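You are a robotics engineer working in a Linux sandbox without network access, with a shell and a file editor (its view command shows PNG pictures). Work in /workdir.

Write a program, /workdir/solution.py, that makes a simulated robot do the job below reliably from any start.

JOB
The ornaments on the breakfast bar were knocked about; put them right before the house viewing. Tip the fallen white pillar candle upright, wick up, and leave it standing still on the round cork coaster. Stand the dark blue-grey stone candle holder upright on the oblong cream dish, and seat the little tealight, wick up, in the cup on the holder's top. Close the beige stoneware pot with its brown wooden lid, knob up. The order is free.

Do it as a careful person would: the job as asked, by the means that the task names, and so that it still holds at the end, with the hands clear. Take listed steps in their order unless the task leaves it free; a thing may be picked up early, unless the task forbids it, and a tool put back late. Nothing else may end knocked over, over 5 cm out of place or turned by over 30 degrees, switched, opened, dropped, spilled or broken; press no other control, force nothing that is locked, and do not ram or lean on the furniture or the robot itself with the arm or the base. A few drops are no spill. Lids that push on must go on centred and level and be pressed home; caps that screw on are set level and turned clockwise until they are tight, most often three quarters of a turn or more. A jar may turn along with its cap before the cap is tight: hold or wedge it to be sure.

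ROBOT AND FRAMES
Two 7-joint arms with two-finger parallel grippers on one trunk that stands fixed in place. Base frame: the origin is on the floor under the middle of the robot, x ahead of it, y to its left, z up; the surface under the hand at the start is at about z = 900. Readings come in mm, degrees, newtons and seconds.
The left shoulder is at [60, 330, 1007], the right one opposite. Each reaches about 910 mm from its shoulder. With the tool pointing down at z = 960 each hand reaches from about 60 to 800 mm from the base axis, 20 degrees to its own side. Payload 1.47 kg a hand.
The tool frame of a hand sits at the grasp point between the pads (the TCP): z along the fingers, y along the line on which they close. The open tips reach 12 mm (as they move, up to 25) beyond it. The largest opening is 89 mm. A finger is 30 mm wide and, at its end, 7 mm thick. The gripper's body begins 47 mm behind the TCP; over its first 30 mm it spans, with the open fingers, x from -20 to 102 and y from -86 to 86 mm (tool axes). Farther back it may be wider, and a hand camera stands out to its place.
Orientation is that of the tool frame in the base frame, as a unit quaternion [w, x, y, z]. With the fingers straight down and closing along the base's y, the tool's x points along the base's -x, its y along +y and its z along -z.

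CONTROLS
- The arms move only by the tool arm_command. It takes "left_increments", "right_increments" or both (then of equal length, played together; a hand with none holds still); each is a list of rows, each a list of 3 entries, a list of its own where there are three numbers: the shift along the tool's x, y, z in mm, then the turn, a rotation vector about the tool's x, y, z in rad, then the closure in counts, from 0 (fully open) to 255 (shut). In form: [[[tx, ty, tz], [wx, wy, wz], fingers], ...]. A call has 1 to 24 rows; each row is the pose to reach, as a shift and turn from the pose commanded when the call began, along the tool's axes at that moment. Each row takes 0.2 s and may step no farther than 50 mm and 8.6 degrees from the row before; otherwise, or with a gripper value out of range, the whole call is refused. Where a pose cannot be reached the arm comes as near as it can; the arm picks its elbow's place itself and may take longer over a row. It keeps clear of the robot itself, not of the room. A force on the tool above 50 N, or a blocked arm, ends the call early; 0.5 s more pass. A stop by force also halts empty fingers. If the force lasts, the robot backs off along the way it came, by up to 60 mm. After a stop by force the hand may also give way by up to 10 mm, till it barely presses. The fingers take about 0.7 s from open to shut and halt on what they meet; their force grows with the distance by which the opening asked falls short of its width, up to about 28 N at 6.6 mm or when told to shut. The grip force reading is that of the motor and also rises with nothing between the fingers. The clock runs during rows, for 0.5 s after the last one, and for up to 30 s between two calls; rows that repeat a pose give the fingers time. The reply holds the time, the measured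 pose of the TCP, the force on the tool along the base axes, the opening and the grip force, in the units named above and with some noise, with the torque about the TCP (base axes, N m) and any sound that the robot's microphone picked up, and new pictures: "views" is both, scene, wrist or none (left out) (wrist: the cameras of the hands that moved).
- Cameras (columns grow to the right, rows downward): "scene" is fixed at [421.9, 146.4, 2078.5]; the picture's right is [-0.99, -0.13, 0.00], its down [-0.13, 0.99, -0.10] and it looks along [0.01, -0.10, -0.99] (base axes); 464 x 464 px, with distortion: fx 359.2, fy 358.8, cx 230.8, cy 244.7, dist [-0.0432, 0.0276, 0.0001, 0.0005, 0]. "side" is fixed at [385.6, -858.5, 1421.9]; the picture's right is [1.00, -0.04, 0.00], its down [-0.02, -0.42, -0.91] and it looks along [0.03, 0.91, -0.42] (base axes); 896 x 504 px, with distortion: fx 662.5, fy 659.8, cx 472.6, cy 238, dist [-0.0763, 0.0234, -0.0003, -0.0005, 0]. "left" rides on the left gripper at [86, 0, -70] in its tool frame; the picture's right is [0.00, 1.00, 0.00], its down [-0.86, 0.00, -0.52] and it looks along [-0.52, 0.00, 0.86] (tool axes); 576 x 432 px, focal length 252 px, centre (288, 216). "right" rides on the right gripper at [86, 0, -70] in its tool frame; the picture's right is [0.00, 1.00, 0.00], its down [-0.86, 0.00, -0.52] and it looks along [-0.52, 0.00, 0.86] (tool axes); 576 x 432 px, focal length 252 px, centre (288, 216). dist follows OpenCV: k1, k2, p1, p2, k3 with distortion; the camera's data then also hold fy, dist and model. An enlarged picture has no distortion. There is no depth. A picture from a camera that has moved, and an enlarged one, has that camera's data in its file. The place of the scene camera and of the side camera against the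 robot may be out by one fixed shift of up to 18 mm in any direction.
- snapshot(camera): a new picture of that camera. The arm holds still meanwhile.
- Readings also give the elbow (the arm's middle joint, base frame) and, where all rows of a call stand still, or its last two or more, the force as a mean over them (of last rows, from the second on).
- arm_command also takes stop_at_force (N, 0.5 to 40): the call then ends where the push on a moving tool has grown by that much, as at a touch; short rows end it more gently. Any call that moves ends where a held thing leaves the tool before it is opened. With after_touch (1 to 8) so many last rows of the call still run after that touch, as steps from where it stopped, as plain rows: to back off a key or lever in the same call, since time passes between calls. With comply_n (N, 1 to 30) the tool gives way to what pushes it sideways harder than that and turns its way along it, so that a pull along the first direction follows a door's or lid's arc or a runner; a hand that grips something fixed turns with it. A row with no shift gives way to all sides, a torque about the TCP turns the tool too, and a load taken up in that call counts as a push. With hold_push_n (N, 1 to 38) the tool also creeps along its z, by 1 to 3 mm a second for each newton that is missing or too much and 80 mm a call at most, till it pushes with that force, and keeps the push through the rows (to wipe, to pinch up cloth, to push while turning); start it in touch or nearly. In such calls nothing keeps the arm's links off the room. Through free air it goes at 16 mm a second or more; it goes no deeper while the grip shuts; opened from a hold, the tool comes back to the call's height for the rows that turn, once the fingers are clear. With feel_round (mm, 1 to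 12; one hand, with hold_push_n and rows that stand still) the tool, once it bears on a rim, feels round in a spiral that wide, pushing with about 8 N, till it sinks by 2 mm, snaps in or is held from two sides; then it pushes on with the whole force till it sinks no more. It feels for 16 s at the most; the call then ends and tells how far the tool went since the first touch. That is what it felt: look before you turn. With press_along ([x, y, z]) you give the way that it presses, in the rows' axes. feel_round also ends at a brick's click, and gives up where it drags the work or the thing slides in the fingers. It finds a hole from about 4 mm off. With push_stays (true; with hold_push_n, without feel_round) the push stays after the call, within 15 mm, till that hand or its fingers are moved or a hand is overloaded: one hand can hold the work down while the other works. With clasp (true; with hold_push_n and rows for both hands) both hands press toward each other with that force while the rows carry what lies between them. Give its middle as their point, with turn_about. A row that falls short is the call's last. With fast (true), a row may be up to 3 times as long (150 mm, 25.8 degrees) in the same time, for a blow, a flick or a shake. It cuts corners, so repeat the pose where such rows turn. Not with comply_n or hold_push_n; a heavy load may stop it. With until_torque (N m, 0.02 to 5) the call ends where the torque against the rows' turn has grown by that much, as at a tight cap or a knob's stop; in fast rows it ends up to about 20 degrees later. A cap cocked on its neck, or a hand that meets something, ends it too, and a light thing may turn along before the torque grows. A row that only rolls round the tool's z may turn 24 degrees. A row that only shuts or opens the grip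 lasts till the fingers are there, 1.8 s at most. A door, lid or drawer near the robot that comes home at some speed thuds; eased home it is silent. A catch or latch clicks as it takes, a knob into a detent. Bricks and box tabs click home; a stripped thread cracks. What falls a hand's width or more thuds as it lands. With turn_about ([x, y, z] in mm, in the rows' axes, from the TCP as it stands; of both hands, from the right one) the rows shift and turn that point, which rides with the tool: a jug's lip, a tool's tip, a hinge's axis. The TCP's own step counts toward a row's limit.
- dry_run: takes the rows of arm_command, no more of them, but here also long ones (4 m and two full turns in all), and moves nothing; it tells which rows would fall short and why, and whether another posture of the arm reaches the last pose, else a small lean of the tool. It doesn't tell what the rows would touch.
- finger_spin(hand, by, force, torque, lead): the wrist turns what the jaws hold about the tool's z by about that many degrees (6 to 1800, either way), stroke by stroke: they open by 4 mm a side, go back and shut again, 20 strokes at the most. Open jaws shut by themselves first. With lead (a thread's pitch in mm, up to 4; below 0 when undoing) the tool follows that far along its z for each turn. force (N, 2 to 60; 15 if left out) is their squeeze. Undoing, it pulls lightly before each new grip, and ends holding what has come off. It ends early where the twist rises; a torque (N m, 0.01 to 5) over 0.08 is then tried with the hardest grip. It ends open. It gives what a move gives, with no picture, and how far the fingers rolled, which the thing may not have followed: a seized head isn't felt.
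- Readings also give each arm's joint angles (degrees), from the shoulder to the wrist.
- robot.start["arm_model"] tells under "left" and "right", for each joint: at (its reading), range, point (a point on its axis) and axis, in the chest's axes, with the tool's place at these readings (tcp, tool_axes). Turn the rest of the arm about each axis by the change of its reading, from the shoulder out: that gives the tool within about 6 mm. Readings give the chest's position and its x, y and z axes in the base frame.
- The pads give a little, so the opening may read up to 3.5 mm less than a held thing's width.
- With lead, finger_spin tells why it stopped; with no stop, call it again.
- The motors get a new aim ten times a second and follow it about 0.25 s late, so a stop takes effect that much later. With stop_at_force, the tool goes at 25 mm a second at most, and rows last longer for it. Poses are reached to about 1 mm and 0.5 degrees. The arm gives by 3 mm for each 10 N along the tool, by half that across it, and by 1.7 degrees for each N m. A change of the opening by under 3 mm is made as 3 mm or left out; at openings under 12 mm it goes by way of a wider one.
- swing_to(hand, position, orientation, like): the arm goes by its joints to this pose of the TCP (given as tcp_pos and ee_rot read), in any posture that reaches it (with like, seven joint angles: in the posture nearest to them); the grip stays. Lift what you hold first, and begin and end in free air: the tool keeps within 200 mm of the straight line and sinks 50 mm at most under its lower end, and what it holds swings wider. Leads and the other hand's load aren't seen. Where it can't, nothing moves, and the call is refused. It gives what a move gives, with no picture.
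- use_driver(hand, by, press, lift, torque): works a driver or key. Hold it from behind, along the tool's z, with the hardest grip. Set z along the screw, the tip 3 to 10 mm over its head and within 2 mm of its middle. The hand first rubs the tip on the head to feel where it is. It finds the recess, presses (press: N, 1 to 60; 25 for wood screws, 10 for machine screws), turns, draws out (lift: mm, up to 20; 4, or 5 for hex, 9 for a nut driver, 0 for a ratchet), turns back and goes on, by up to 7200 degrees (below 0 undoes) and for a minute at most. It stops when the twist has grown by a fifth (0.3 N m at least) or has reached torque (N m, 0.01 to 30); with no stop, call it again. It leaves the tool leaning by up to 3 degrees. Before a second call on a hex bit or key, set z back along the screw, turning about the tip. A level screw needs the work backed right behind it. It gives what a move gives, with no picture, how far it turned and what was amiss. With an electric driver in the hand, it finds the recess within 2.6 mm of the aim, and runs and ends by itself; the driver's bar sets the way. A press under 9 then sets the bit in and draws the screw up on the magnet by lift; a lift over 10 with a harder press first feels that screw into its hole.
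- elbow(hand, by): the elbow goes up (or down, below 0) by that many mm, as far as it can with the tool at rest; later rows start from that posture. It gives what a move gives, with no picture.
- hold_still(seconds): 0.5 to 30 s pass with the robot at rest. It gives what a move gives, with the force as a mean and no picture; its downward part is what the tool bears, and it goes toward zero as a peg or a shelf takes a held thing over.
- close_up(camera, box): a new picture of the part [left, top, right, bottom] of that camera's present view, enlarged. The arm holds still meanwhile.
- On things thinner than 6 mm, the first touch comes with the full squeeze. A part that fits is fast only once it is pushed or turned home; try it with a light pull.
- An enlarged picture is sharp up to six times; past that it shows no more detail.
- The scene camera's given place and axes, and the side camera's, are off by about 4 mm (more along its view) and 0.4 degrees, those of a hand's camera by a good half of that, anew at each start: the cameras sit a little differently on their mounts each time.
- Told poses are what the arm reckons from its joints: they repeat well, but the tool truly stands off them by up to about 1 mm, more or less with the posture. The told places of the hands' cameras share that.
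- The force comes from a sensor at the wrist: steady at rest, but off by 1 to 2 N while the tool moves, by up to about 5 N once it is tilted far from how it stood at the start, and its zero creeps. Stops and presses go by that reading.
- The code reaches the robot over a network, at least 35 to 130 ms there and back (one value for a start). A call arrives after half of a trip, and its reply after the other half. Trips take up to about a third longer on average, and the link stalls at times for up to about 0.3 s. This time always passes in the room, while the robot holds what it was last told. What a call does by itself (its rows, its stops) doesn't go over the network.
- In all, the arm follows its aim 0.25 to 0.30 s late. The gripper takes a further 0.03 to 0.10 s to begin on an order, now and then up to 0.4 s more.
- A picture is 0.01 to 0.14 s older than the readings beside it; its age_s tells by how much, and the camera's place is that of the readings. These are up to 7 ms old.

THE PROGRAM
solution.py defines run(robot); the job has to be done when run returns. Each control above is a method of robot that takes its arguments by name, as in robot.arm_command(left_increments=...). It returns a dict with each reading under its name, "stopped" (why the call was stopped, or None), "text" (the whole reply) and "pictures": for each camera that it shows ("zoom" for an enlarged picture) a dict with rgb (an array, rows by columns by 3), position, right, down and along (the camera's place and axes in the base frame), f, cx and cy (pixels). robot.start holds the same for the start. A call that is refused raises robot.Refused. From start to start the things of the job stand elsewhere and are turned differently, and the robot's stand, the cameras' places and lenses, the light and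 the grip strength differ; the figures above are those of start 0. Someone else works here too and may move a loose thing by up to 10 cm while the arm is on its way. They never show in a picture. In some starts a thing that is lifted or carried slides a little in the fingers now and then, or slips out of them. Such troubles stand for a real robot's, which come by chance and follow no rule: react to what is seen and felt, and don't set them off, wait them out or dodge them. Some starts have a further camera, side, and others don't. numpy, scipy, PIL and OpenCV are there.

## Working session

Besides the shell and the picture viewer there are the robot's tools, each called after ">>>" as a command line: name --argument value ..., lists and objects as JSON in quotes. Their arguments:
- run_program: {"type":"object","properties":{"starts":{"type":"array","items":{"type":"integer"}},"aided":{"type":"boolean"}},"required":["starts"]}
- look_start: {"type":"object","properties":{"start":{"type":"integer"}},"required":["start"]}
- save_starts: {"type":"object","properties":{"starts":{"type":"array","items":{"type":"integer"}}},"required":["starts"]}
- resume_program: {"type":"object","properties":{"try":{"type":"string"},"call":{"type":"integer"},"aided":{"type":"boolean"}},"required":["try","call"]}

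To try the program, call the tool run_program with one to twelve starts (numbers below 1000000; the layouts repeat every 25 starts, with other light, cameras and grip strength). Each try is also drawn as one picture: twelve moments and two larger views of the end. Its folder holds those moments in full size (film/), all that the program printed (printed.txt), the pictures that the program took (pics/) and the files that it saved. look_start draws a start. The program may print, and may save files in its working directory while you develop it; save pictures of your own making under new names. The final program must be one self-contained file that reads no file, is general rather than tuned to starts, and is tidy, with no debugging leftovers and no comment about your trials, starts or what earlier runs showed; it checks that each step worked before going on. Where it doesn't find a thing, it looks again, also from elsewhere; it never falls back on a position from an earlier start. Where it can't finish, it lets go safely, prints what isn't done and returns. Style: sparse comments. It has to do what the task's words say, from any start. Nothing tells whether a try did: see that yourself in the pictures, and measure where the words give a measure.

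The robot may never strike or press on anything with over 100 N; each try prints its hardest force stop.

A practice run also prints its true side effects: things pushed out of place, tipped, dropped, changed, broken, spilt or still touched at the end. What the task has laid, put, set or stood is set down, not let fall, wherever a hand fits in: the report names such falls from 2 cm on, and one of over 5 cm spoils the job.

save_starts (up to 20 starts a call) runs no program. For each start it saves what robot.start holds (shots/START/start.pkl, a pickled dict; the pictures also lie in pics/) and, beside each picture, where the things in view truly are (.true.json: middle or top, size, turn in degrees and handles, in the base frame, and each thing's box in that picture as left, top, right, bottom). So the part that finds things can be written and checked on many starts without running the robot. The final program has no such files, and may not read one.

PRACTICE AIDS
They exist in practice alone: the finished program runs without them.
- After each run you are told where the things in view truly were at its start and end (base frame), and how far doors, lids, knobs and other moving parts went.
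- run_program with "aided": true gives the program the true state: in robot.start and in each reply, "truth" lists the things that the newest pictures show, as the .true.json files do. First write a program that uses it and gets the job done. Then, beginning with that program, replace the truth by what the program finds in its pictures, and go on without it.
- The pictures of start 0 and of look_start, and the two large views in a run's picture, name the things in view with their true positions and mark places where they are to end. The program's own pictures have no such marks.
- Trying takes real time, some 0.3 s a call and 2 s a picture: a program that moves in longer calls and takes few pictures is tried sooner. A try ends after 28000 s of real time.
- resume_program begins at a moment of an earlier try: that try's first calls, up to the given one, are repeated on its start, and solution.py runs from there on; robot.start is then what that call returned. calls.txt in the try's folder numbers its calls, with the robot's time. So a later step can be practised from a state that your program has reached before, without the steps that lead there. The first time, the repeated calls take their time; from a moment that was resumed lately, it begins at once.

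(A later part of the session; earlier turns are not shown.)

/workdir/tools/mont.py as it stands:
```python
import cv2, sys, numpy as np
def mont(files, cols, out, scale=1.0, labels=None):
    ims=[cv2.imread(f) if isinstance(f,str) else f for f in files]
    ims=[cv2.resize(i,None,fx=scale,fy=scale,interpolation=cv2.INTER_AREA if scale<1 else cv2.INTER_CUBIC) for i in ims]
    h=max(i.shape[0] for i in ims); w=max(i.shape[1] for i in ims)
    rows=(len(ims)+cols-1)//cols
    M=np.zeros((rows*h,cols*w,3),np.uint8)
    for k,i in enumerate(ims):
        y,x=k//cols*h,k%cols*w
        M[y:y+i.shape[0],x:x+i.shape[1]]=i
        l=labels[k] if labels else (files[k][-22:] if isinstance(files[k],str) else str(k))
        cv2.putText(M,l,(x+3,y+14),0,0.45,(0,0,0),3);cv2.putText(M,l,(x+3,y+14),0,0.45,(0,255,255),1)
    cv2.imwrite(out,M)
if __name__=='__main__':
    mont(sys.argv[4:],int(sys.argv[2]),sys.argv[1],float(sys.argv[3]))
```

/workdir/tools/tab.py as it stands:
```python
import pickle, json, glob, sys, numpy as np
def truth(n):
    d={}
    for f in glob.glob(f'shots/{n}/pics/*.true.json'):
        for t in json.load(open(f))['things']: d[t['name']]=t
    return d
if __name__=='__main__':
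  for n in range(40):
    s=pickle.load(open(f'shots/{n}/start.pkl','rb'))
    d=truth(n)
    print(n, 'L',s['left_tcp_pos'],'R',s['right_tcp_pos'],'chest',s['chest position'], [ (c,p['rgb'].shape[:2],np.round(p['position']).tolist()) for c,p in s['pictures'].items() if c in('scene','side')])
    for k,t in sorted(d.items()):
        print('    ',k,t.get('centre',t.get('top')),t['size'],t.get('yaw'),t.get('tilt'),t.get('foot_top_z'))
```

```bash
cd /workdir
for i in 1 2 4 5 6 7 8; do echo "== $i"; grep -E '!!|SETBACK|retry' runs/007_start$i/printed.txt | cut -c1-150; done; for i in 1 4; do grep -E 'held|rest|cost' runs/007_start$i/printed.txt | sed 's/stopped in.*got//' | awk '{$1=$1};1' | sed 's/held //' | tr '\n' ';' | cut -c1-1900; echo; done; grep -n "" runs/007_start3/calls.txt | sed -n '54,62p'; ls runs/007_start3/film
```

```text
== 1
  !! pre candle moved [607.  -1. 934.] -> [607.  61. 934.] tilt 90
retry moved
== 2
== 4
  !! at tealight moved [448.   32.  908.5] -> [517.   27.  908.5] tilt 0
retry moved
== 5
== 6
== 7
== 8
candle left cost 0.44 yaw -91 tilt 32;candle left cost 0.45 yaw -91 tilt 32;candle rel [22. 0.8 20.7] tilt 90 z 934.0;candle rel [21.7 0.7 20.5] tilt 90 z 1014.0;candle rel [21.8 -0.1 20.8] tilt 68 z 1015.0;candle rel [21.4 -0. 21.2] tilt 45 z 1013.0;candle rel [21.3 -0.4 20.9] tilt 0 z 1014.0;candle rel [21.8 0.5 20.5] tilt 0 z 1014.0;down rest [0.2 0.4 1.1];candle rel [21.2 0.1 21.1] tilt 0 z 966.0;lid left cost 1.40 yaw -59 tilt 9;lid rel [-7.1 -0.2 28. ] tilt 0 z 916.0;lid rel [-7.2 0.5 27.4] tilt 0 z 939.0;lid rel [-6.9 -0. 28. ] tilt 0 z 953.0;lid rel [-7.6 0.3 27.5] tilt 0 z 1015.0;lid rel [-7.4 -0.1 27.1] tilt 0 z 1012.0;lid rel [-7.2 -0.2 28.1] tilt 0 z 1011.0;down rest [ 0.5 -0.3 -1.4];lid rel [-7.4 0.2 27.6] tilt 0 z 986.0;holder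 right cost 1.33 yaw 0 tilt 65;holder rel [-36.9 0. 27.9] tilt 0 z 962.0;holder rel [-37. 0.6 29. ] tilt 0 z 983.0;holder rel [-36.3 0.4 27.7] tilt 0 z 984.0;holder rel [-36.9 0.2 27.8] tilt 1 z 985.0;holder rel [-36.1 0.4 28.6] tilt 0 z 998.0;holder rel [-36.3 0.3 28.2] tilt 0 z 999.0;down rest [ 1.1 -0.5 2.4];holder rel [-36.5 0.5 27.4] tilt 0 z 969.0;tealight right cost 0.28 yaw 35 tilt 0;tealight rel [ 0.8 0.9 24.7] tilt 0 z 909.0;tealight rel [ 0.9 0.2 25.4] tilt 0 z 970.0;tealight rel [ 0.6 0.1 25.5] tilt 0 z 1025.0;tealight rel [ 0.2 0. 24.5] tilt 1 z 1059.0;tealight rel [ 0.6 0.3 25.3] tilt 1 z 1058.0;tealight rel [ 0.6 -0.1 25. ] tilt 1 z 1058.0;down rest [0. 0.5 8.5];tealight rel [ 0.2 -0. 25.2] tilt 1 z 1030.0;

candle left cost 0.61 yaw -91 tilt 32;candle rel [21.3 0.2 21.4] tilt 90 z 934.0;candle rel [21.5 -0.2 21.1] tilt 90 z 1014.0;candle rel [21.2 -0.1 22. ] tilt 68 z 1014.0;candle rel [21.8 0. 21.1] tilt 45 z 1015.0;candle rel [21.1 -0.4 22. ] tilt 1 z 1014.0;candle rel [21.7 0.7 21.9] tilt 1 z 1014.0;down rest [0.5 0. 0.1];candle rel [20.7 0. 21.7] tilt 0 z 966.0;lid left cost 1.67 yaw -44 tilt 9;lid rel [-7.3 -0.7 28. ] tilt 0 z 916.0;lid rel [-7.5 -0.8 27.7] tilt 0 z 938.0;lid rel [-7.1 -0. 27.9] tilt 0 z 1000.0;lid rel [-7.2 -0.6 27.9] tilt 0 z 999.0;lid rel [-7.6 0.1 28.1] tilt 0 z 1011.0;lid rel [-7.6 0.1 27.9] tilt 0 z 1011.0;down rest [ 0.3 -0.1 2.1];lid rel [-8.4 -1.2 27.9] tilt 4 z 989.0;holder right cost 1.47 yaw 0 tilt 65;holder rel [-35.8 -3.4 27.6] tilt 0 z 962.0;holder rel [-35.8 -3.2 28.1] tilt 0 z 983.0;holder rel [-36.6 -1.6 27.2] tilt 1 z 984.0;holder rel [-36. -1.5 26.7] tilt 1 z 984.0;holder rel [-37.1 -0.2 28. ] tilt 1 z 996.0;holder rel [-37.1 -0. 27.5] tilt 1 z 996.0;down rest [-0.1 0.8 4.1];holder rel [-37.6 0.2 26.4] tilt 0 z 969.0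;tealight right cost 0.28 yaw 67 tilt 0;tealight left cost 0.29 yaw -82 tilt 0;tealight rel [ 0.2 -0.1 24.7] tilt 0 z 909.0;tealight rel [ 0.1 -0.6 25.1] tilt 0 z 971.0;tealight rel [-0.2 -0.1 25.7] tilt 0 z 930.0;tealight rel [-0.5 -0.2 25.4] tilt 0 z 1011.0;tealight rel [-0.4 -0.7 25.5] tilt 0 z 1058.0;tealight rel [-0.4 -0.4 25.6] tilt 0 z 1058.0;down rest [-0.1 -0.3 8.1];tealight rel [-0.2 -0.3 24.8] tilt 0 z 1030.0;

54:54 64.2 s dry_run
55:55 66.1 s swing_to
56:56 67.5 s arm_command
57:57 70.9 s swing_to
58:58 70.9 s dry_run
59:59 72.7 s arm_command
60:60 72.8 s dry_run
61:61 72.8 s dry_run
62:62 76.1 s arm_command
00_0s.png
01_5s.png
02_16s.png
03_22s.png
04_27s.png
05_40s.png
06_45s.png
07_58s.png
08_63s.png
09_71s.png
10_81s.png
11_81s.png
```

View /workdir/runs/007_start3/film.png

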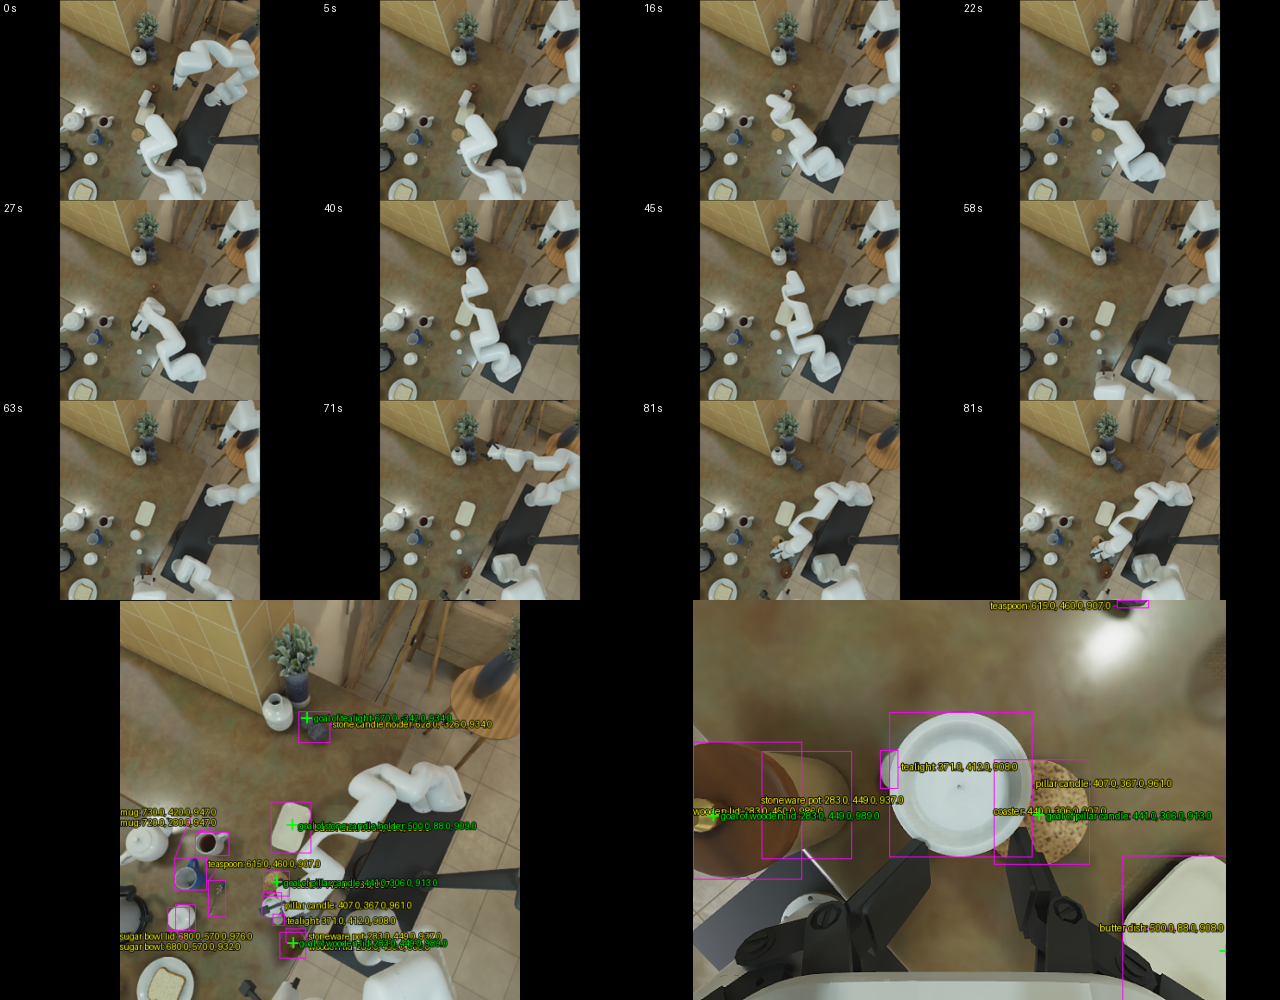

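```bash
cd /workdir && ls -la . src dev tools runs shots | head -150
```

```text
.:
total 64
drwxr-xr-x  9 agent agent  4096 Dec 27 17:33 .
drwxr-xr-x 22 root  root   4096 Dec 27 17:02 ..
drwxr-xr-x  2 agent agent  4096 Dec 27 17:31 dev
drwxr-xr-x  2 agent agent  4096 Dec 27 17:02 pics
drwxr-xr-x 14 agent agent  4096 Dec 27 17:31 runs
drwxr-xr-x 42 agent agent  4096 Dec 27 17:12 shots
-rw-r--r--  1 agent agent 22822 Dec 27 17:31 solution.py
drwxr-xr-x  2 agent agent  4096 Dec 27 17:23 src
drwxr-xr-x  3 agent agent  4096 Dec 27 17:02 start0
drwxr-xr-x  2 agent agent  4096 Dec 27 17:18 tools

dev:
total 8472
drwxr-xr-x 2 agent agent    4096 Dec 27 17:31 .
drwxr-xr-x 9 agent agent    4096 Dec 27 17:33 ..
-rw-r--r-- 1 agent agent     937 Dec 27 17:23 aided.py
-rw-r--r-- 1 agent agent    2815 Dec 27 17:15 base0.py
-rw-r--r-- 1 agent agent    1133 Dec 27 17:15 e1.py
-rw-r--r-- 1 agent agent    1563 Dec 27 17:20 e2.py
-rw-r--r-- 1 agent agent    3911 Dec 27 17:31 job1.py
-rw-r--r-- 1 agent agent 1621008 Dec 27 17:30 m1.png
-rw-r--r-- 1 agent agent 3984807 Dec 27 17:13 m2.png
-rw-r--r-- 1 agent agent 3021771 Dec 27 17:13 m3.png
-rw-r--r-- 1 agent agent     845 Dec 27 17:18 t1.py
-rw-r--r-- 1 agent agent     999 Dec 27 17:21 t2.py
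-rw-r--r-- 1 agent agent     198 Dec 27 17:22 t3.py
-rw-r--r-- 1 agent agent    1229 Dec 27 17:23 t4.py

runs:
total 56
drwxr-xr-x 14 agent agent 4096 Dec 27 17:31 .
drwxr-xr-x  9 agent agent 4096 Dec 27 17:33 ..
drwxr-xr-x  4 agent agent 4096 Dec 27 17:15 003_start0
drwxr-xr-x  4 agent agent 4096 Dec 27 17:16 004_start0
drwxr-xr-x  4 agent agent 4096 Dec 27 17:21 005_start0
drwxr-xr-x  4 agent agent 4096 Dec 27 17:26 006_start0
drwxr-xr-x  4 agent agent 4096 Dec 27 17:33 007_start1
drwxr-xr-x  4 agent agent 4096 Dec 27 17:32 007_start2
drwxr-xr-x  4 agent agent 4096 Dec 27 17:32 007_start3
drwxr-xr-x  4 agent agent 4096 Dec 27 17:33 007_start4
drwxr-xr-x  4 agent agent 4096 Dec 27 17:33 007_start5
drwxr-xr-x  4 agent agent 4096 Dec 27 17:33 007_start6
drwxr-xr-x  4 agent agent 4096 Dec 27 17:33 007_start7
drwxr-xr-x  4 agent agent 4096 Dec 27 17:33 007_start8

shots:
total 168
drwxr-xr-x 42 agent agent 4096 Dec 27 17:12 .
drwxr-xr-x  9 agent agent 4096 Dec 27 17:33 ..
drwxr-xr-x  3 agent agent 4096 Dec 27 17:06 0
drwxr-xr-x  3 agent agent 4096 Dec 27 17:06 1
drwxr-xr-x  3 agent agent 4096 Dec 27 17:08 10
drwxr-xr-x  3 agent agent 4096 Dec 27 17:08 11
drwxr-xr-x  3 agent agent 4096 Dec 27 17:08 12
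drwxr-xr-x  3 agent agent 4096 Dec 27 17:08 13
drwxr-xr-x  3 agent agent 4096 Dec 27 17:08 14
drwxr-xr-x  3 agent agent 4096 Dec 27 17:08 15
drwxr-xr-x  3 agent agent 4096 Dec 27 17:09 16
drwxr-xr-x  3 agent agent 4096 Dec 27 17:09 17
drwxr-xr-x  3 agent agent 4096 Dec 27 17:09 18
drwxr-xr-x  3 agent agent 4096 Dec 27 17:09 19
drwxr-xr-x  3 agent agent 4096 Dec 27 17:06 2
drwxr-xr-x  3 agent agent 4096 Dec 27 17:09 20
drwxr-xr-x  3 agent agent 4096 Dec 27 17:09 21
drwxr-xr-x  3 agent agent 4096 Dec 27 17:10 22
drwxr-xr-x  3 agent agent 4096 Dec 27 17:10 23
drwxr-xr-x  3 agent agent 4096 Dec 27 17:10 24
drwxr-xr-x  3 agent agent 4096 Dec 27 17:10 25
drwxr-xr-x  3 agent agent 4096 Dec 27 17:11 26
drwxr-xr-x  3 agent agent 4096 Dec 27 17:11 27
drwxr-xr-x  3 agent agent 4096 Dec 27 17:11 28
drwxr-xr-x  3 agent agent 4096 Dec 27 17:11 29
drwxr-xr-x  3 agent agent 4096 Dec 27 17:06 3
drwxr-xr-x  3 agent agent 4096 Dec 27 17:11 30
drwxr-xr-x  3 agent agent 4096 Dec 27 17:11 31
drwxr-xr-x  3 agent agent 4096 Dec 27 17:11 32
drwxr-xr-x  3 agent agent 4096 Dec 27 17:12 33
drwxr-xr-x  3 agent agent 4096 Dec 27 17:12 34
drwxr-xr-x  3 agent agent 4096 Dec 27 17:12 35
drwxr-xr-x  3 agent agent 4096 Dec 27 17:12 36
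drwxr-xr-x  3 agent agent 4096 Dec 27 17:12 37
drwxr-xr-x  3 agent agent 4096 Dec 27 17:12 38
drwxr-xr-x  3 agent agent 4096 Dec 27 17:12 39
drwxr-xr-x  3 agent agent 4096 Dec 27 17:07 4
drwxr-xr-x  3 agent agent 4096 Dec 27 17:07 5
drwxr-xr-x  3 agent agent 4096 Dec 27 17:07 6
drwxr-xr-x  3 agent agent 4096 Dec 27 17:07 7
drwxr-xr-x  3 agent agent 4096 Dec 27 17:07 8
drwxr-xr-x  3 agent agent 4096 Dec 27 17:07 9

src:
total 28
drwxr-xr-x 2 agent agent 4096 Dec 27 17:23 .
drwxr-xr-x 9 agent agent 4096 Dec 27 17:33 ..
-rw-r--r-- 1 agent agent 4029 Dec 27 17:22 a_kin.py
-rw-r--r-- 1 agent agent 3903 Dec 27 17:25 b_world.py
-rw-r--r-- 1 agent agent 6742 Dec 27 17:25 c_plan.py
-rw-r--r-- 1 agent agent 3300 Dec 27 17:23 d_hand.py

tools:
total 24
drwxr-xr-x 2 agent agent 4096 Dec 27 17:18 .
drwxr-xr-x 9 agent agent 4096 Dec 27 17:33 ..
-rw-r--r-- 1 agent agent  498 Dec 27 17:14 cams.py
-rw-r--r-- 1 agent agent  830 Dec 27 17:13 mont.py
-rw-r--r-- 1 agent agent 1566 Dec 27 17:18 pic.py
-rw-r--r-- 1 agent agent  660 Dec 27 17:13 tab.py
```

```bash
cd /workdir && cat src/a_kin.py src/b_world.py
```

```text
from dataclasses import dataclass, field, replace
from itertools import product

import cv2
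import numpy as np
from scipy import ndimage
from scipy.spatial.transform import Rotation

TABLE = 900.0
UP = np.array([0.0, 0.0, 1.0])
FLAT = np.array([1.0, 1.0, 0.0])
WIDE_OPEN = 88.8


def norm(v):
    return np.linalg.norm(v, axis=-1)


def unit(v):
    v = np.asarray(v, float)
    return v / (norm(v)[..., None] + 1e-12)


def scaled(amount, v):
    return np.asarray(amount, float)[..., None] * v


def rot(v):
    v = np.asarray(v, float)
    return Rotation.from_rotvec(v.reshape(-1, 3)).as_matrix().reshape(v.shape + (3,))


def rotvec(R):
    return Rotation.from_matrix(R.reshape(-1, 3, 3)).as_rotvec().reshape(R.shape[:-1])


def apply(R, v):
    return np.einsum("...ij,...j->...i", R, v)


def inverse(R):
    return np.swapaxes(R, -1, -2)


def heading(yaw):
    return np.stack([np.cos(yaw), np.sin(yaw), np.zeros_like(yaw, float)], -1)


def bearing(v):
    return np.arctan2(v[..., 1], v[..., 0])


def aim(yaw, tilt):
    """Tool axes with the camera on the side of yaw and the fingers tilted that way."""
    return rot(scaled(yaw, UP)) @ rot(scaled(tilt, [0, -1, 0])) @ np.diag([1.0, -1, -1])


def righting(axis):
    """The rotation vector that stands this axis upright."""
    return scaled(np.arccos(np.clip(axis @ UP, -1, 1)), unit(np.cross(axis, UP) + [1e-9, 0, 0]))


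def fingertip(opening):
    """How far the tips reach beyond the TCP: they swing on 55 mm links."""
    return np.sqrt(55.0 ** 2 - (opening / 2 - 8.9) ** 2) - 30.0


class Kinematics:
    def __init__(self, model, chest):
        self.at = np.radians(model["at"])
        self.low, self.high = np.radians(model["range"]).T
        self.point = np.array(model["point"]) + chest
        self.axis = unit(model["axis"])
        self.tcp = np.array(model["tcp"]) + chest
        self.tool = Rotation.from_matrix(np.array(model["tool_axes"]).T).as_matrix()
        self.shoulder = self.point[0]

    def forward(self, q):
        R, t = np.tile(np.eye(3), (len(q), 1, 1)), np.zeros((len(q), 3))
        turns = rot(scaled(q - self.at, self.axis))
        points, axes = [], []
        for i in range(7):
            points.append(R @ self.point[i] + t)
            axes.append(R @ self.axis[i])
            R = R @ turns[:, i]
            t = points[i] - R @ self.point[i]
        return np.stack(points, 1), np.stack(axes, 1), R @ self.tcp + t, R @ self.tool

    def follow(self, q, p, R, rounds):
        """Least joint motion to the poses, as the arm does it; also gives the miss in mm."""
        for _ in range(rounds):
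            points, axes, here, facing = self.forward(q)
            error = np.hstack([(p - here) / 250, rotvec(R @ inverse(facing))])
            J = np.concatenate([np.cross(axes, here[:, None] - points) / 250, axes], 2)
            step = apply(J, np.linalg.solve(inverse(J) @ J + 1e-3 * np.eye(6), error[..., None])[..., 0])
            step /= np.maximum(1, np.abs(step).max(1, keepdims=True) / 0.5)
            q = np.clip(q + step, self.low, self.high)
        return q, 250 * norm(error)

    def postures(self, p, R, swivel):
        """Elbow-up postures for the poses, with the elbow swung aside by about swivel."""
        q = np.tile(np.radians([0.0, 0, 0, 100, 0, 60, 0]), (len(p), 1))
        q[:, 0] = bearing(p - 200 * R[:, :, 2] - self.shoulder) * self.axis[0, 2] + swivel
        q[:, 2] = -swivel
        _, axes, _, facing = self.forward(q)
        roll = (rotvec(R @ inverse(facing)) * axes[:, 6]).sum(1)
        q[:, 6] = np.clip(roll, self.low[6], self.high[6])
        return self.follow(q, p, R, 14)

    def strain(self, q, elbow):
        room = np.degrees(np.minimum(q - self.low, self.high - q))
        room[:, 3] = np.minimum(room[:, 3], np.degrees(q[:, 3]) - 22)
        inward = (self.shoulder[1] - elbow[:, 1]) * np.sign(self.shoulder[1])
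        return (4 * np.exp(-room / 7).sum(1) + np.exp((self.shoulder[2] + 40 - elbow[:, 2]) / 50)
                + np.exp((inward - 260) / 30))


# Each thing as discs (radius, from, to) along its axis, measured from its foot.
SHAPES = {
    "candle": [(34, 0, 119)],
    "coaster": [(50, 0, 6)],
    "holder": [(38, 0, 62), (33, 62, 124)],
    "dish": [(64, 0, 16)],
    "tealight": [(19, 0, 17)],
    "lid": [(42, 0, 16.5), (9.5, 16.5, 32)],
    "pot": [(40, 0, 75)],
}
# Where each thing belongs, and how high above that one's foot its own foot then is.
GOALS = {"candle": ("coaster", 6.0), "holder": ("dish", 4.0), "tealight": ("holder", 107.0), "lid": ("pot", 71.0)}


@dataclass
class Thing:
    name: str
    foot: np.ndarray
    axis: np.ndarray = field(default_factory=UP.copy)
    yaw: float = 0.0

    @property
    def height(self):
        return SHAPES[self.name][-1][2]

    @property
    def middle(self):
        return self.at(self.height / 2)

    @property
    def top(self):
        lean = np.sqrt(max(1 - self.axis[2] ** 2, 0))
        return max(self.at(end)[2] + radius * lean for radius, *ends in SHAPES[self.name] for end in ends)

    @property
    def upright(self):
        return self.axis[2] > 0.9

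    def at(self, height):
        return self.foot + scaled(height, self.axis)

    def distance(self, points):
        d = points - self.foot
        if self.name == "dish":
            d = d - scaled(np.clip(d @ heading(self.yaw), -37, 37), heading(self.yaw))
        along = d @ self.axis
        across = np.sqrt(np.maximum((d * d).sum(-1) - along ** 2, 0))
        gaps = []
        for radius, low, high in SHAPES[self.name]:
            out, over = across - radius, np.maximum(low - along, along - high)
            gaps.append(np.hypot(np.maximum(out, 0), np.maximum(over, 0)) + np.minimum(np.maximum(out, over), 0))
        return np.min(gaps, 0)

    def spheres(self):
        rows = []
        for radius, low, high in SHAPES[self.name]:
            size = min(radius, high - low, 16) / 2
            ring = heading(np.arange(8) * np.pi / 4) @ rot(righting(self.axis)) * (radius - size)
            for level in np.linspace(low + size, high - size, 1 + int((high - low) // 35)):
                rows += [[*point, size, 5] for point in self.at(level) + ring]
        return np.array(rows)


def tool_spheres(opening):
    """The hand as rows of x, y, z, radius and the gap that counts as near."""
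    h, tip = opening / 2, fingertip(opening)
    half = [(x, h + 3.5, tip - 3.5, 3.5, 1.5) for x in (-11.5, 0, 11.5)]
    half += [(x, h + 6.5, tip - 18, 6.5, 1.5) for x in (-9, 9)]
    half += [(0, h + 14, tip - 40, 14, 2), (0, h + 28, tip - 62, 12, 4), (0, h + 30, tip - 80, 12, 4),
             (0, 28, -69, 22, 2), (0, 22, -100, 30, 5), (0, 14, -135, 38, 8)]
    middle = [(0, 0, -69, 22, 2), (0, 0, -185, 45, 10), (0, 0, -250, 50, 12), (-45, 0, -86, 21, 5),
              (-45, 0, -108, 21, 5), (88, 0, -78, 22, 5), (55, 0, -108, 12, 5)]
    return np.array(half + [(x, -y, *rest) for x, y, *rest in half] + middle, float)


def arm_spheres(points, axes):
    wrist, forearm = points[:, 5], points[:, 3] - points[:, 5]
    centres = [wrist + 40 * axes[:, 5], wrist - 40 * axes[:, 5]] + [wrist + k * forearm for k in (0.25, 0.5, 0.75, 1)]
    return np.stack(centres, 1), np.array([[50, 12]] * 2 + [[62, 15]] * 4, float)


class World:
    def __init__(self):
        self.things = {}
        self.clutter = lambda points: np.full(points.shape[:-1], 500.0)

    def nearness(self, centres, sizes, skip=(), table=True):
        """About 1 where a sphere touches something, toward 0 where all are well clear."""
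        gap = self.clutter(centres)
        if table:
            gap = np.minimum(gap, centres[..., 2] - TABLE)
        for name, thing in self.things.items():
            if name not in skip:
                gap = np.minimum(gap, thing.distance(centres))
        depth = (sizes[..., 0] - gap) / sizes[..., 1]
        return np.where(depth > 0, 1 + depth, np.exp(np.minimum(depth, 0))).max(-1)
```

```bash
cd /workdir && cat src/c_plan.py src/d_hand.py
```

```text
@dataclass
class Style:
    """How a thing is held: widths, the point on its axis, and how far up the pads that lies."""
    width: float
    opening: float
    levels: tuple
    inset: float
    tilts: dict
    withdraw: float = 0.0


STANDING = {
    "tealight": Style(38, 54, (9.5,), 0, {0: 0, 8: 0.5, -8: 0.5, 16: 1.2, -16: 1.2, 24: 2.5, -24: 2.5}),
    "lid": Style(18, 36, (19.5,), 0, {0: 0, 9: 0.4, -9: 0.4, 17: 1.2, -17: 1.2}),
    "holder": Style(65, 82, (102,), 10, {35: 0.1, 45: 0, 55: 0, 65: 0.2}, withdraw=90),
    "candle": Style(68, 88, (92,), 12, {0: 0, 25: 0, 45: 0.1, 60: 0.2}),
}
LYING = {
    "candle": Style(68, 88, (76, 85), 12, {18: 0.5, 25: 0.15, 32: 0, 40: 0, 48: 0.1}),
}
STAND_OFF = 70.0
MARGINS = (22.0, 55.0, 95.0, 150.0)


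def style_of(thing):
    return (STANDING if thing.upright else LYING)[thing.name]


def grasps(thing):
    """Candidate tool poses on the thing, and how awkward each is."""
    style, rows = style_of(thing), []
    if thing.upright:
        count = 8 if thing.name == "holder" else 24
        turns = [(thing.yaw + k * 2 * np.pi / count, 1, 0) for k in range(count)]
    else:
        slope = np.arcsin(thing.axis[2])
        turns = [(bearing(thing.axis), -1, slope), (bearing(-thing.axis), 1, -slope)]
    for (yaw, sign, slope), (tilt, effort), level in product(turns, style.tilts.items(), style.levels):
        R = aim(yaw, sign * np.radians(tilt) + slope)
        low_corner = 0 if style.inset else np.clip(tilt * 0.8, -7, 7)
        p = thing.at(level) + (style.inset - fingertip(style.width)) * R[:, 2] + low_corner * R[:, 0]
        rows.append((p, R, effort))
    return [np.array(column) for column in zip(*rows)]


class Route:
    """Ways to carry a thing from tool poses (p, R) to a spot: low, but over whatever stands between."""

    def __init__(self, world, thing, spot, p, R, turn, margin, withdraw):
        self.thing, self.R, self.turn, self.margin = thing, R, turn, margin
        self.others = [other for other in world.things.values() if other.name != thing.name]
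        self.offset = p - thing.middle
        self.start = np.broadcast_to(thing.middle, p.shape)
        self.clear = self.start - withdraw * unit(R[..., 2] * FLAT)
        self.end = np.broadcast_to(spot + UP * thing.height / 2, p.shape)

    def stage(self, middle, progress):
        Q = rot(scaled(self.turn * progress, UP)) @ rot(righting(self.thing.axis) * progress)
        return middle + apply(Q, self.offset), Q @ self.R, middle, Q

    def above(self, place, progress):
        sweep = norm(self.thing.spheres()[:, :2] - self.thing.middle[:2]).max() + 40
        level = TABLE + self.margin
        for other in self.others:
            gap = other.distance(place * FLAT + UP * other.middle[2]) - sweep
            level = np.maximum(level, other.top + 20 - 1.5 * np.maximum(gap, 0))
        return self.stage(place * FLAT + scaled(level + self.thing.height / 2, UP), progress)

    def lift(self):
        return [self.above(self.start, 0), self.above(self.clear, 0)]

    def travel(self):
        count = int(max(8, np.max(norm(self.end - self.clear)) / 35))
        return [self.above(self.clear + (self.end - self.clear) * k, k) for k in np.arange(1, count + 1) / count]

    def landing(self):
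        return self.stage(self.end, 1)


class Planner:
    def __init__(self, world, arm):
        self.world, self.arm = world, arm

    def risk(self, q, opening, skip=(), fingers=True):
        points, axes, p, R = self.arm.forward(q)
        tool = tool_spheres(opening)
        if not fingers:
            tool = tool[tool[:, 2] < fingertip(opening) - 10]
        hand = self.world.nearness(p[:, None] + tool[:, :3] @ inverse(R), tool[:, 3:], skip)
        links = self.world.nearness(*arm_spheres(points, axes))
        return 5 * np.maximum(hand, links) + self.arm.strain(q, points[:, 3])

    def step(self, q, p, R, *context, **options):
        moved, miss = self.arm.follow(q, p, R, 4)
        jump = np.maximum(np.abs(moved - q).max(1) - 0.6, 0)
        return moved, self.risk(moved, *context, **options) + np.maximum(miss - 2, 0) + 5 * jump

    def reach(self, p, R, opening):
        """Postures for tool poses: which pose each is for, its joints and its cost."""
        swivels = np.radians([-50, -15, 20])
        which = np.repeat(np.arange(len(p)), len(swivels))
        q, miss = self.arm.postures(p[which], R[which], np.tile(swivels, len(p)))
        return which, q, self.risk(q, opening) + np.maximum(miss - 2, 0)

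    def carry(self, thing, spot, onto, q, p, R, width, withdraw):
        """The cheapest route for each grasp: its cost, turn and margin."""
        turns, margins = np.array(list(product(np.radians(np.arange(-180, 181, 22.5)), MARGINS))).T
        n, m = len(q), len(turns)
        q, p, R = (np.repeat(a, m, 0) for a in (q, p, R))
        turns, margins = np.tile(turns, n), np.tile(margins, n)
        route = Route(self.world, thing, spot, p, R, turns, margins, withdraw)
        load = thing.spheres()
        cost = np.zeros(len(q))
        for index, (p, R, middle, Q) in enumerate(route.lift() + route.travel()):
            q, risk = self.step(q, p, R, width, [thing.name])
            if index:
                centres = middle[:, None] + (load[:, :3] - thing.middle) @ inverse(Q)
                risk += 5 * self.world.nearness(centres, load[:, 3:], [thing.name])
            cost = np.maximum(cost, risk)
        p, R = route.landing()[:2]
        for back in (0, STAND_OFF):
            q, risk = self.step(q, p - back * R[..., 2], R, width + 12, [thing.name, onto], fingers=False)
            cost = np.maximum(cost, risk)
        cost += 0.08 * np.abs(turns) + margins / 150
        best = np.arange(n) * m + cost.reshape(n, m).argmin(1)
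        return cost[best], turns[best], margins[best]

    def pick(self, thing, spot, onto):
        """The cheapest grasp that also gets the thing to the spot: cost, tool pose, stand-off posture."""
        style = style_of(thing)
        p, R, effort = grasps(thing)
        which, q, cost = self.reach(p, R, style.opening)
        p, R, effort = p[which], R[which], effort[which]
        back, risk = self.step(q, p - STAND_OFF * R[..., 2], R, style.opening)
        cost = np.maximum(cost, risk) + effort
        if cost.min() > 30:
            return cost.min(), None, None, None
        order = np.argsort(cost)
        order = order[cost[order] < cost.min() + 4]
        order = order[np.unique(np.round(np.linspace(0, 1, 14) ** 2 * (len(order) - 1)).astype(int))]
        total = cost[order] + self.carry(thing, spot, onto, q[order], p[order], R[order], style.width, style.withdraw)[0]
        best = order[total.argmin()]
        return total.min(), p[best], R[best], back[best]


class Setback(Exception):
    pass


class Link:
    """The robot and its newest readings."""

    def __init__(self, robot):
        self.robot, self.readings = robot, dict(robot.start)

    def call(self, control, **arguments):
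        try:
            reply = getattr(self.robot, control)(**arguments)
        except self.robot.Refused as refusal:
            raise Setback(f"{control} was refused: {refusal}")
        self.readings.update(reply)
        return reply


class Hand:
    def __init__(self, link, side, world):
        self.link, self.side, self.closure = link, side, 0
        self.arm = Kinematics(link.readings["arm_model"][side], link.readings["chest position"])
        self.planner = Planner(world, self.arm)

    def reading(self, name):
        return np.array(self.link.readings[f"{self.side}_{name}"], float)

    @property
    def p(self):
        return self.reading("tcp_pos")

    @property
    def R(self):
        return Rotation.from_quat(np.roll(self.reading("ee_rot"), -1)).as_matrix()

    @property
    def q(self):
        return np.radians(self.reading("joint angles"))

    @property
    def width(self):
        return float(self.reading("grip_width"))

    def play(self, poses, **options):
        p, R = self.p, self.R
        rows = [[((a - p) @ R).tolist(), rotvec(R.T @ b).tolist(), self.closure] for a, b in poses]
        return self.link.call("arm_command", **{f"{self.side}_increments": rows}, **options)["stopped"]

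    def move(self, poses, pace=36.0, **options):
        """Pass through tool poses, easing in and out; gives the reason if it was stopped."""
        places, axes = zip((self.p, self.R), *(pose[:2] for pose in poses))
        places, axes = np.array(places), np.array(axes)
        turns = rotvec(axes[1:] @ inverse(axes[:-1]))
        marks = np.r_[0, np.cumsum(np.maximum(norm(np.diff(places, axis=0)) / pace, norm(turns) / 0.125) + 1e-6)]
        count = int(np.ceil(marks[-1])) + 1
        speeds = np.r_[0.5, np.ones(count - 2), 0.5]
        at = np.cumsum(speeds) / speeds.sum() * marks[-1]
        legs = np.clip(np.searchsorted(marks, at) - 1, 0, len(turns) - 1)
        parts = (at - marks[legs]) / np.diff(marks)[legs]
        rows = [(places[i] + (places[i + 1] - places[i]) * k, rot(turns[i] * k) @ axes[i]) for i, k in zip(legs, parts)]
        rows.append(rows[-1])
        size = int(np.ceil(len(rows) / np.ceil(len(rows) / 20)))
        for first in range(0, len(rows), size):
            stopped = self.play(rows[first:first + size], **options)
            if stopped:
                return stopped
        return None

    def go(self, poses, **options):
        stopped = self.move(poses, **options)
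        if stopped:
            raise Setback(stopped)

    def fingers(self, opening):
        self.closure = int(np.clip(round((89.5 - opening) / 0.3535), 0, 255))
        return self.play([(self.p, self.R)] * 3)

    def swing(self, q):
        _, _, p, R = self.arm.forward(q[None])
        orientation = np.roll(Rotation.from_matrix(R[0]).as_quat(), 1)
        reply = self.link.call("swing_to", hand=self.side, position=p[0].tolist(),
                               orientation=orientation.tolist(), like=np.degrees(q).tolist())
        if reply["stopped"]:
            raise Setback(reply["stopped"])
```

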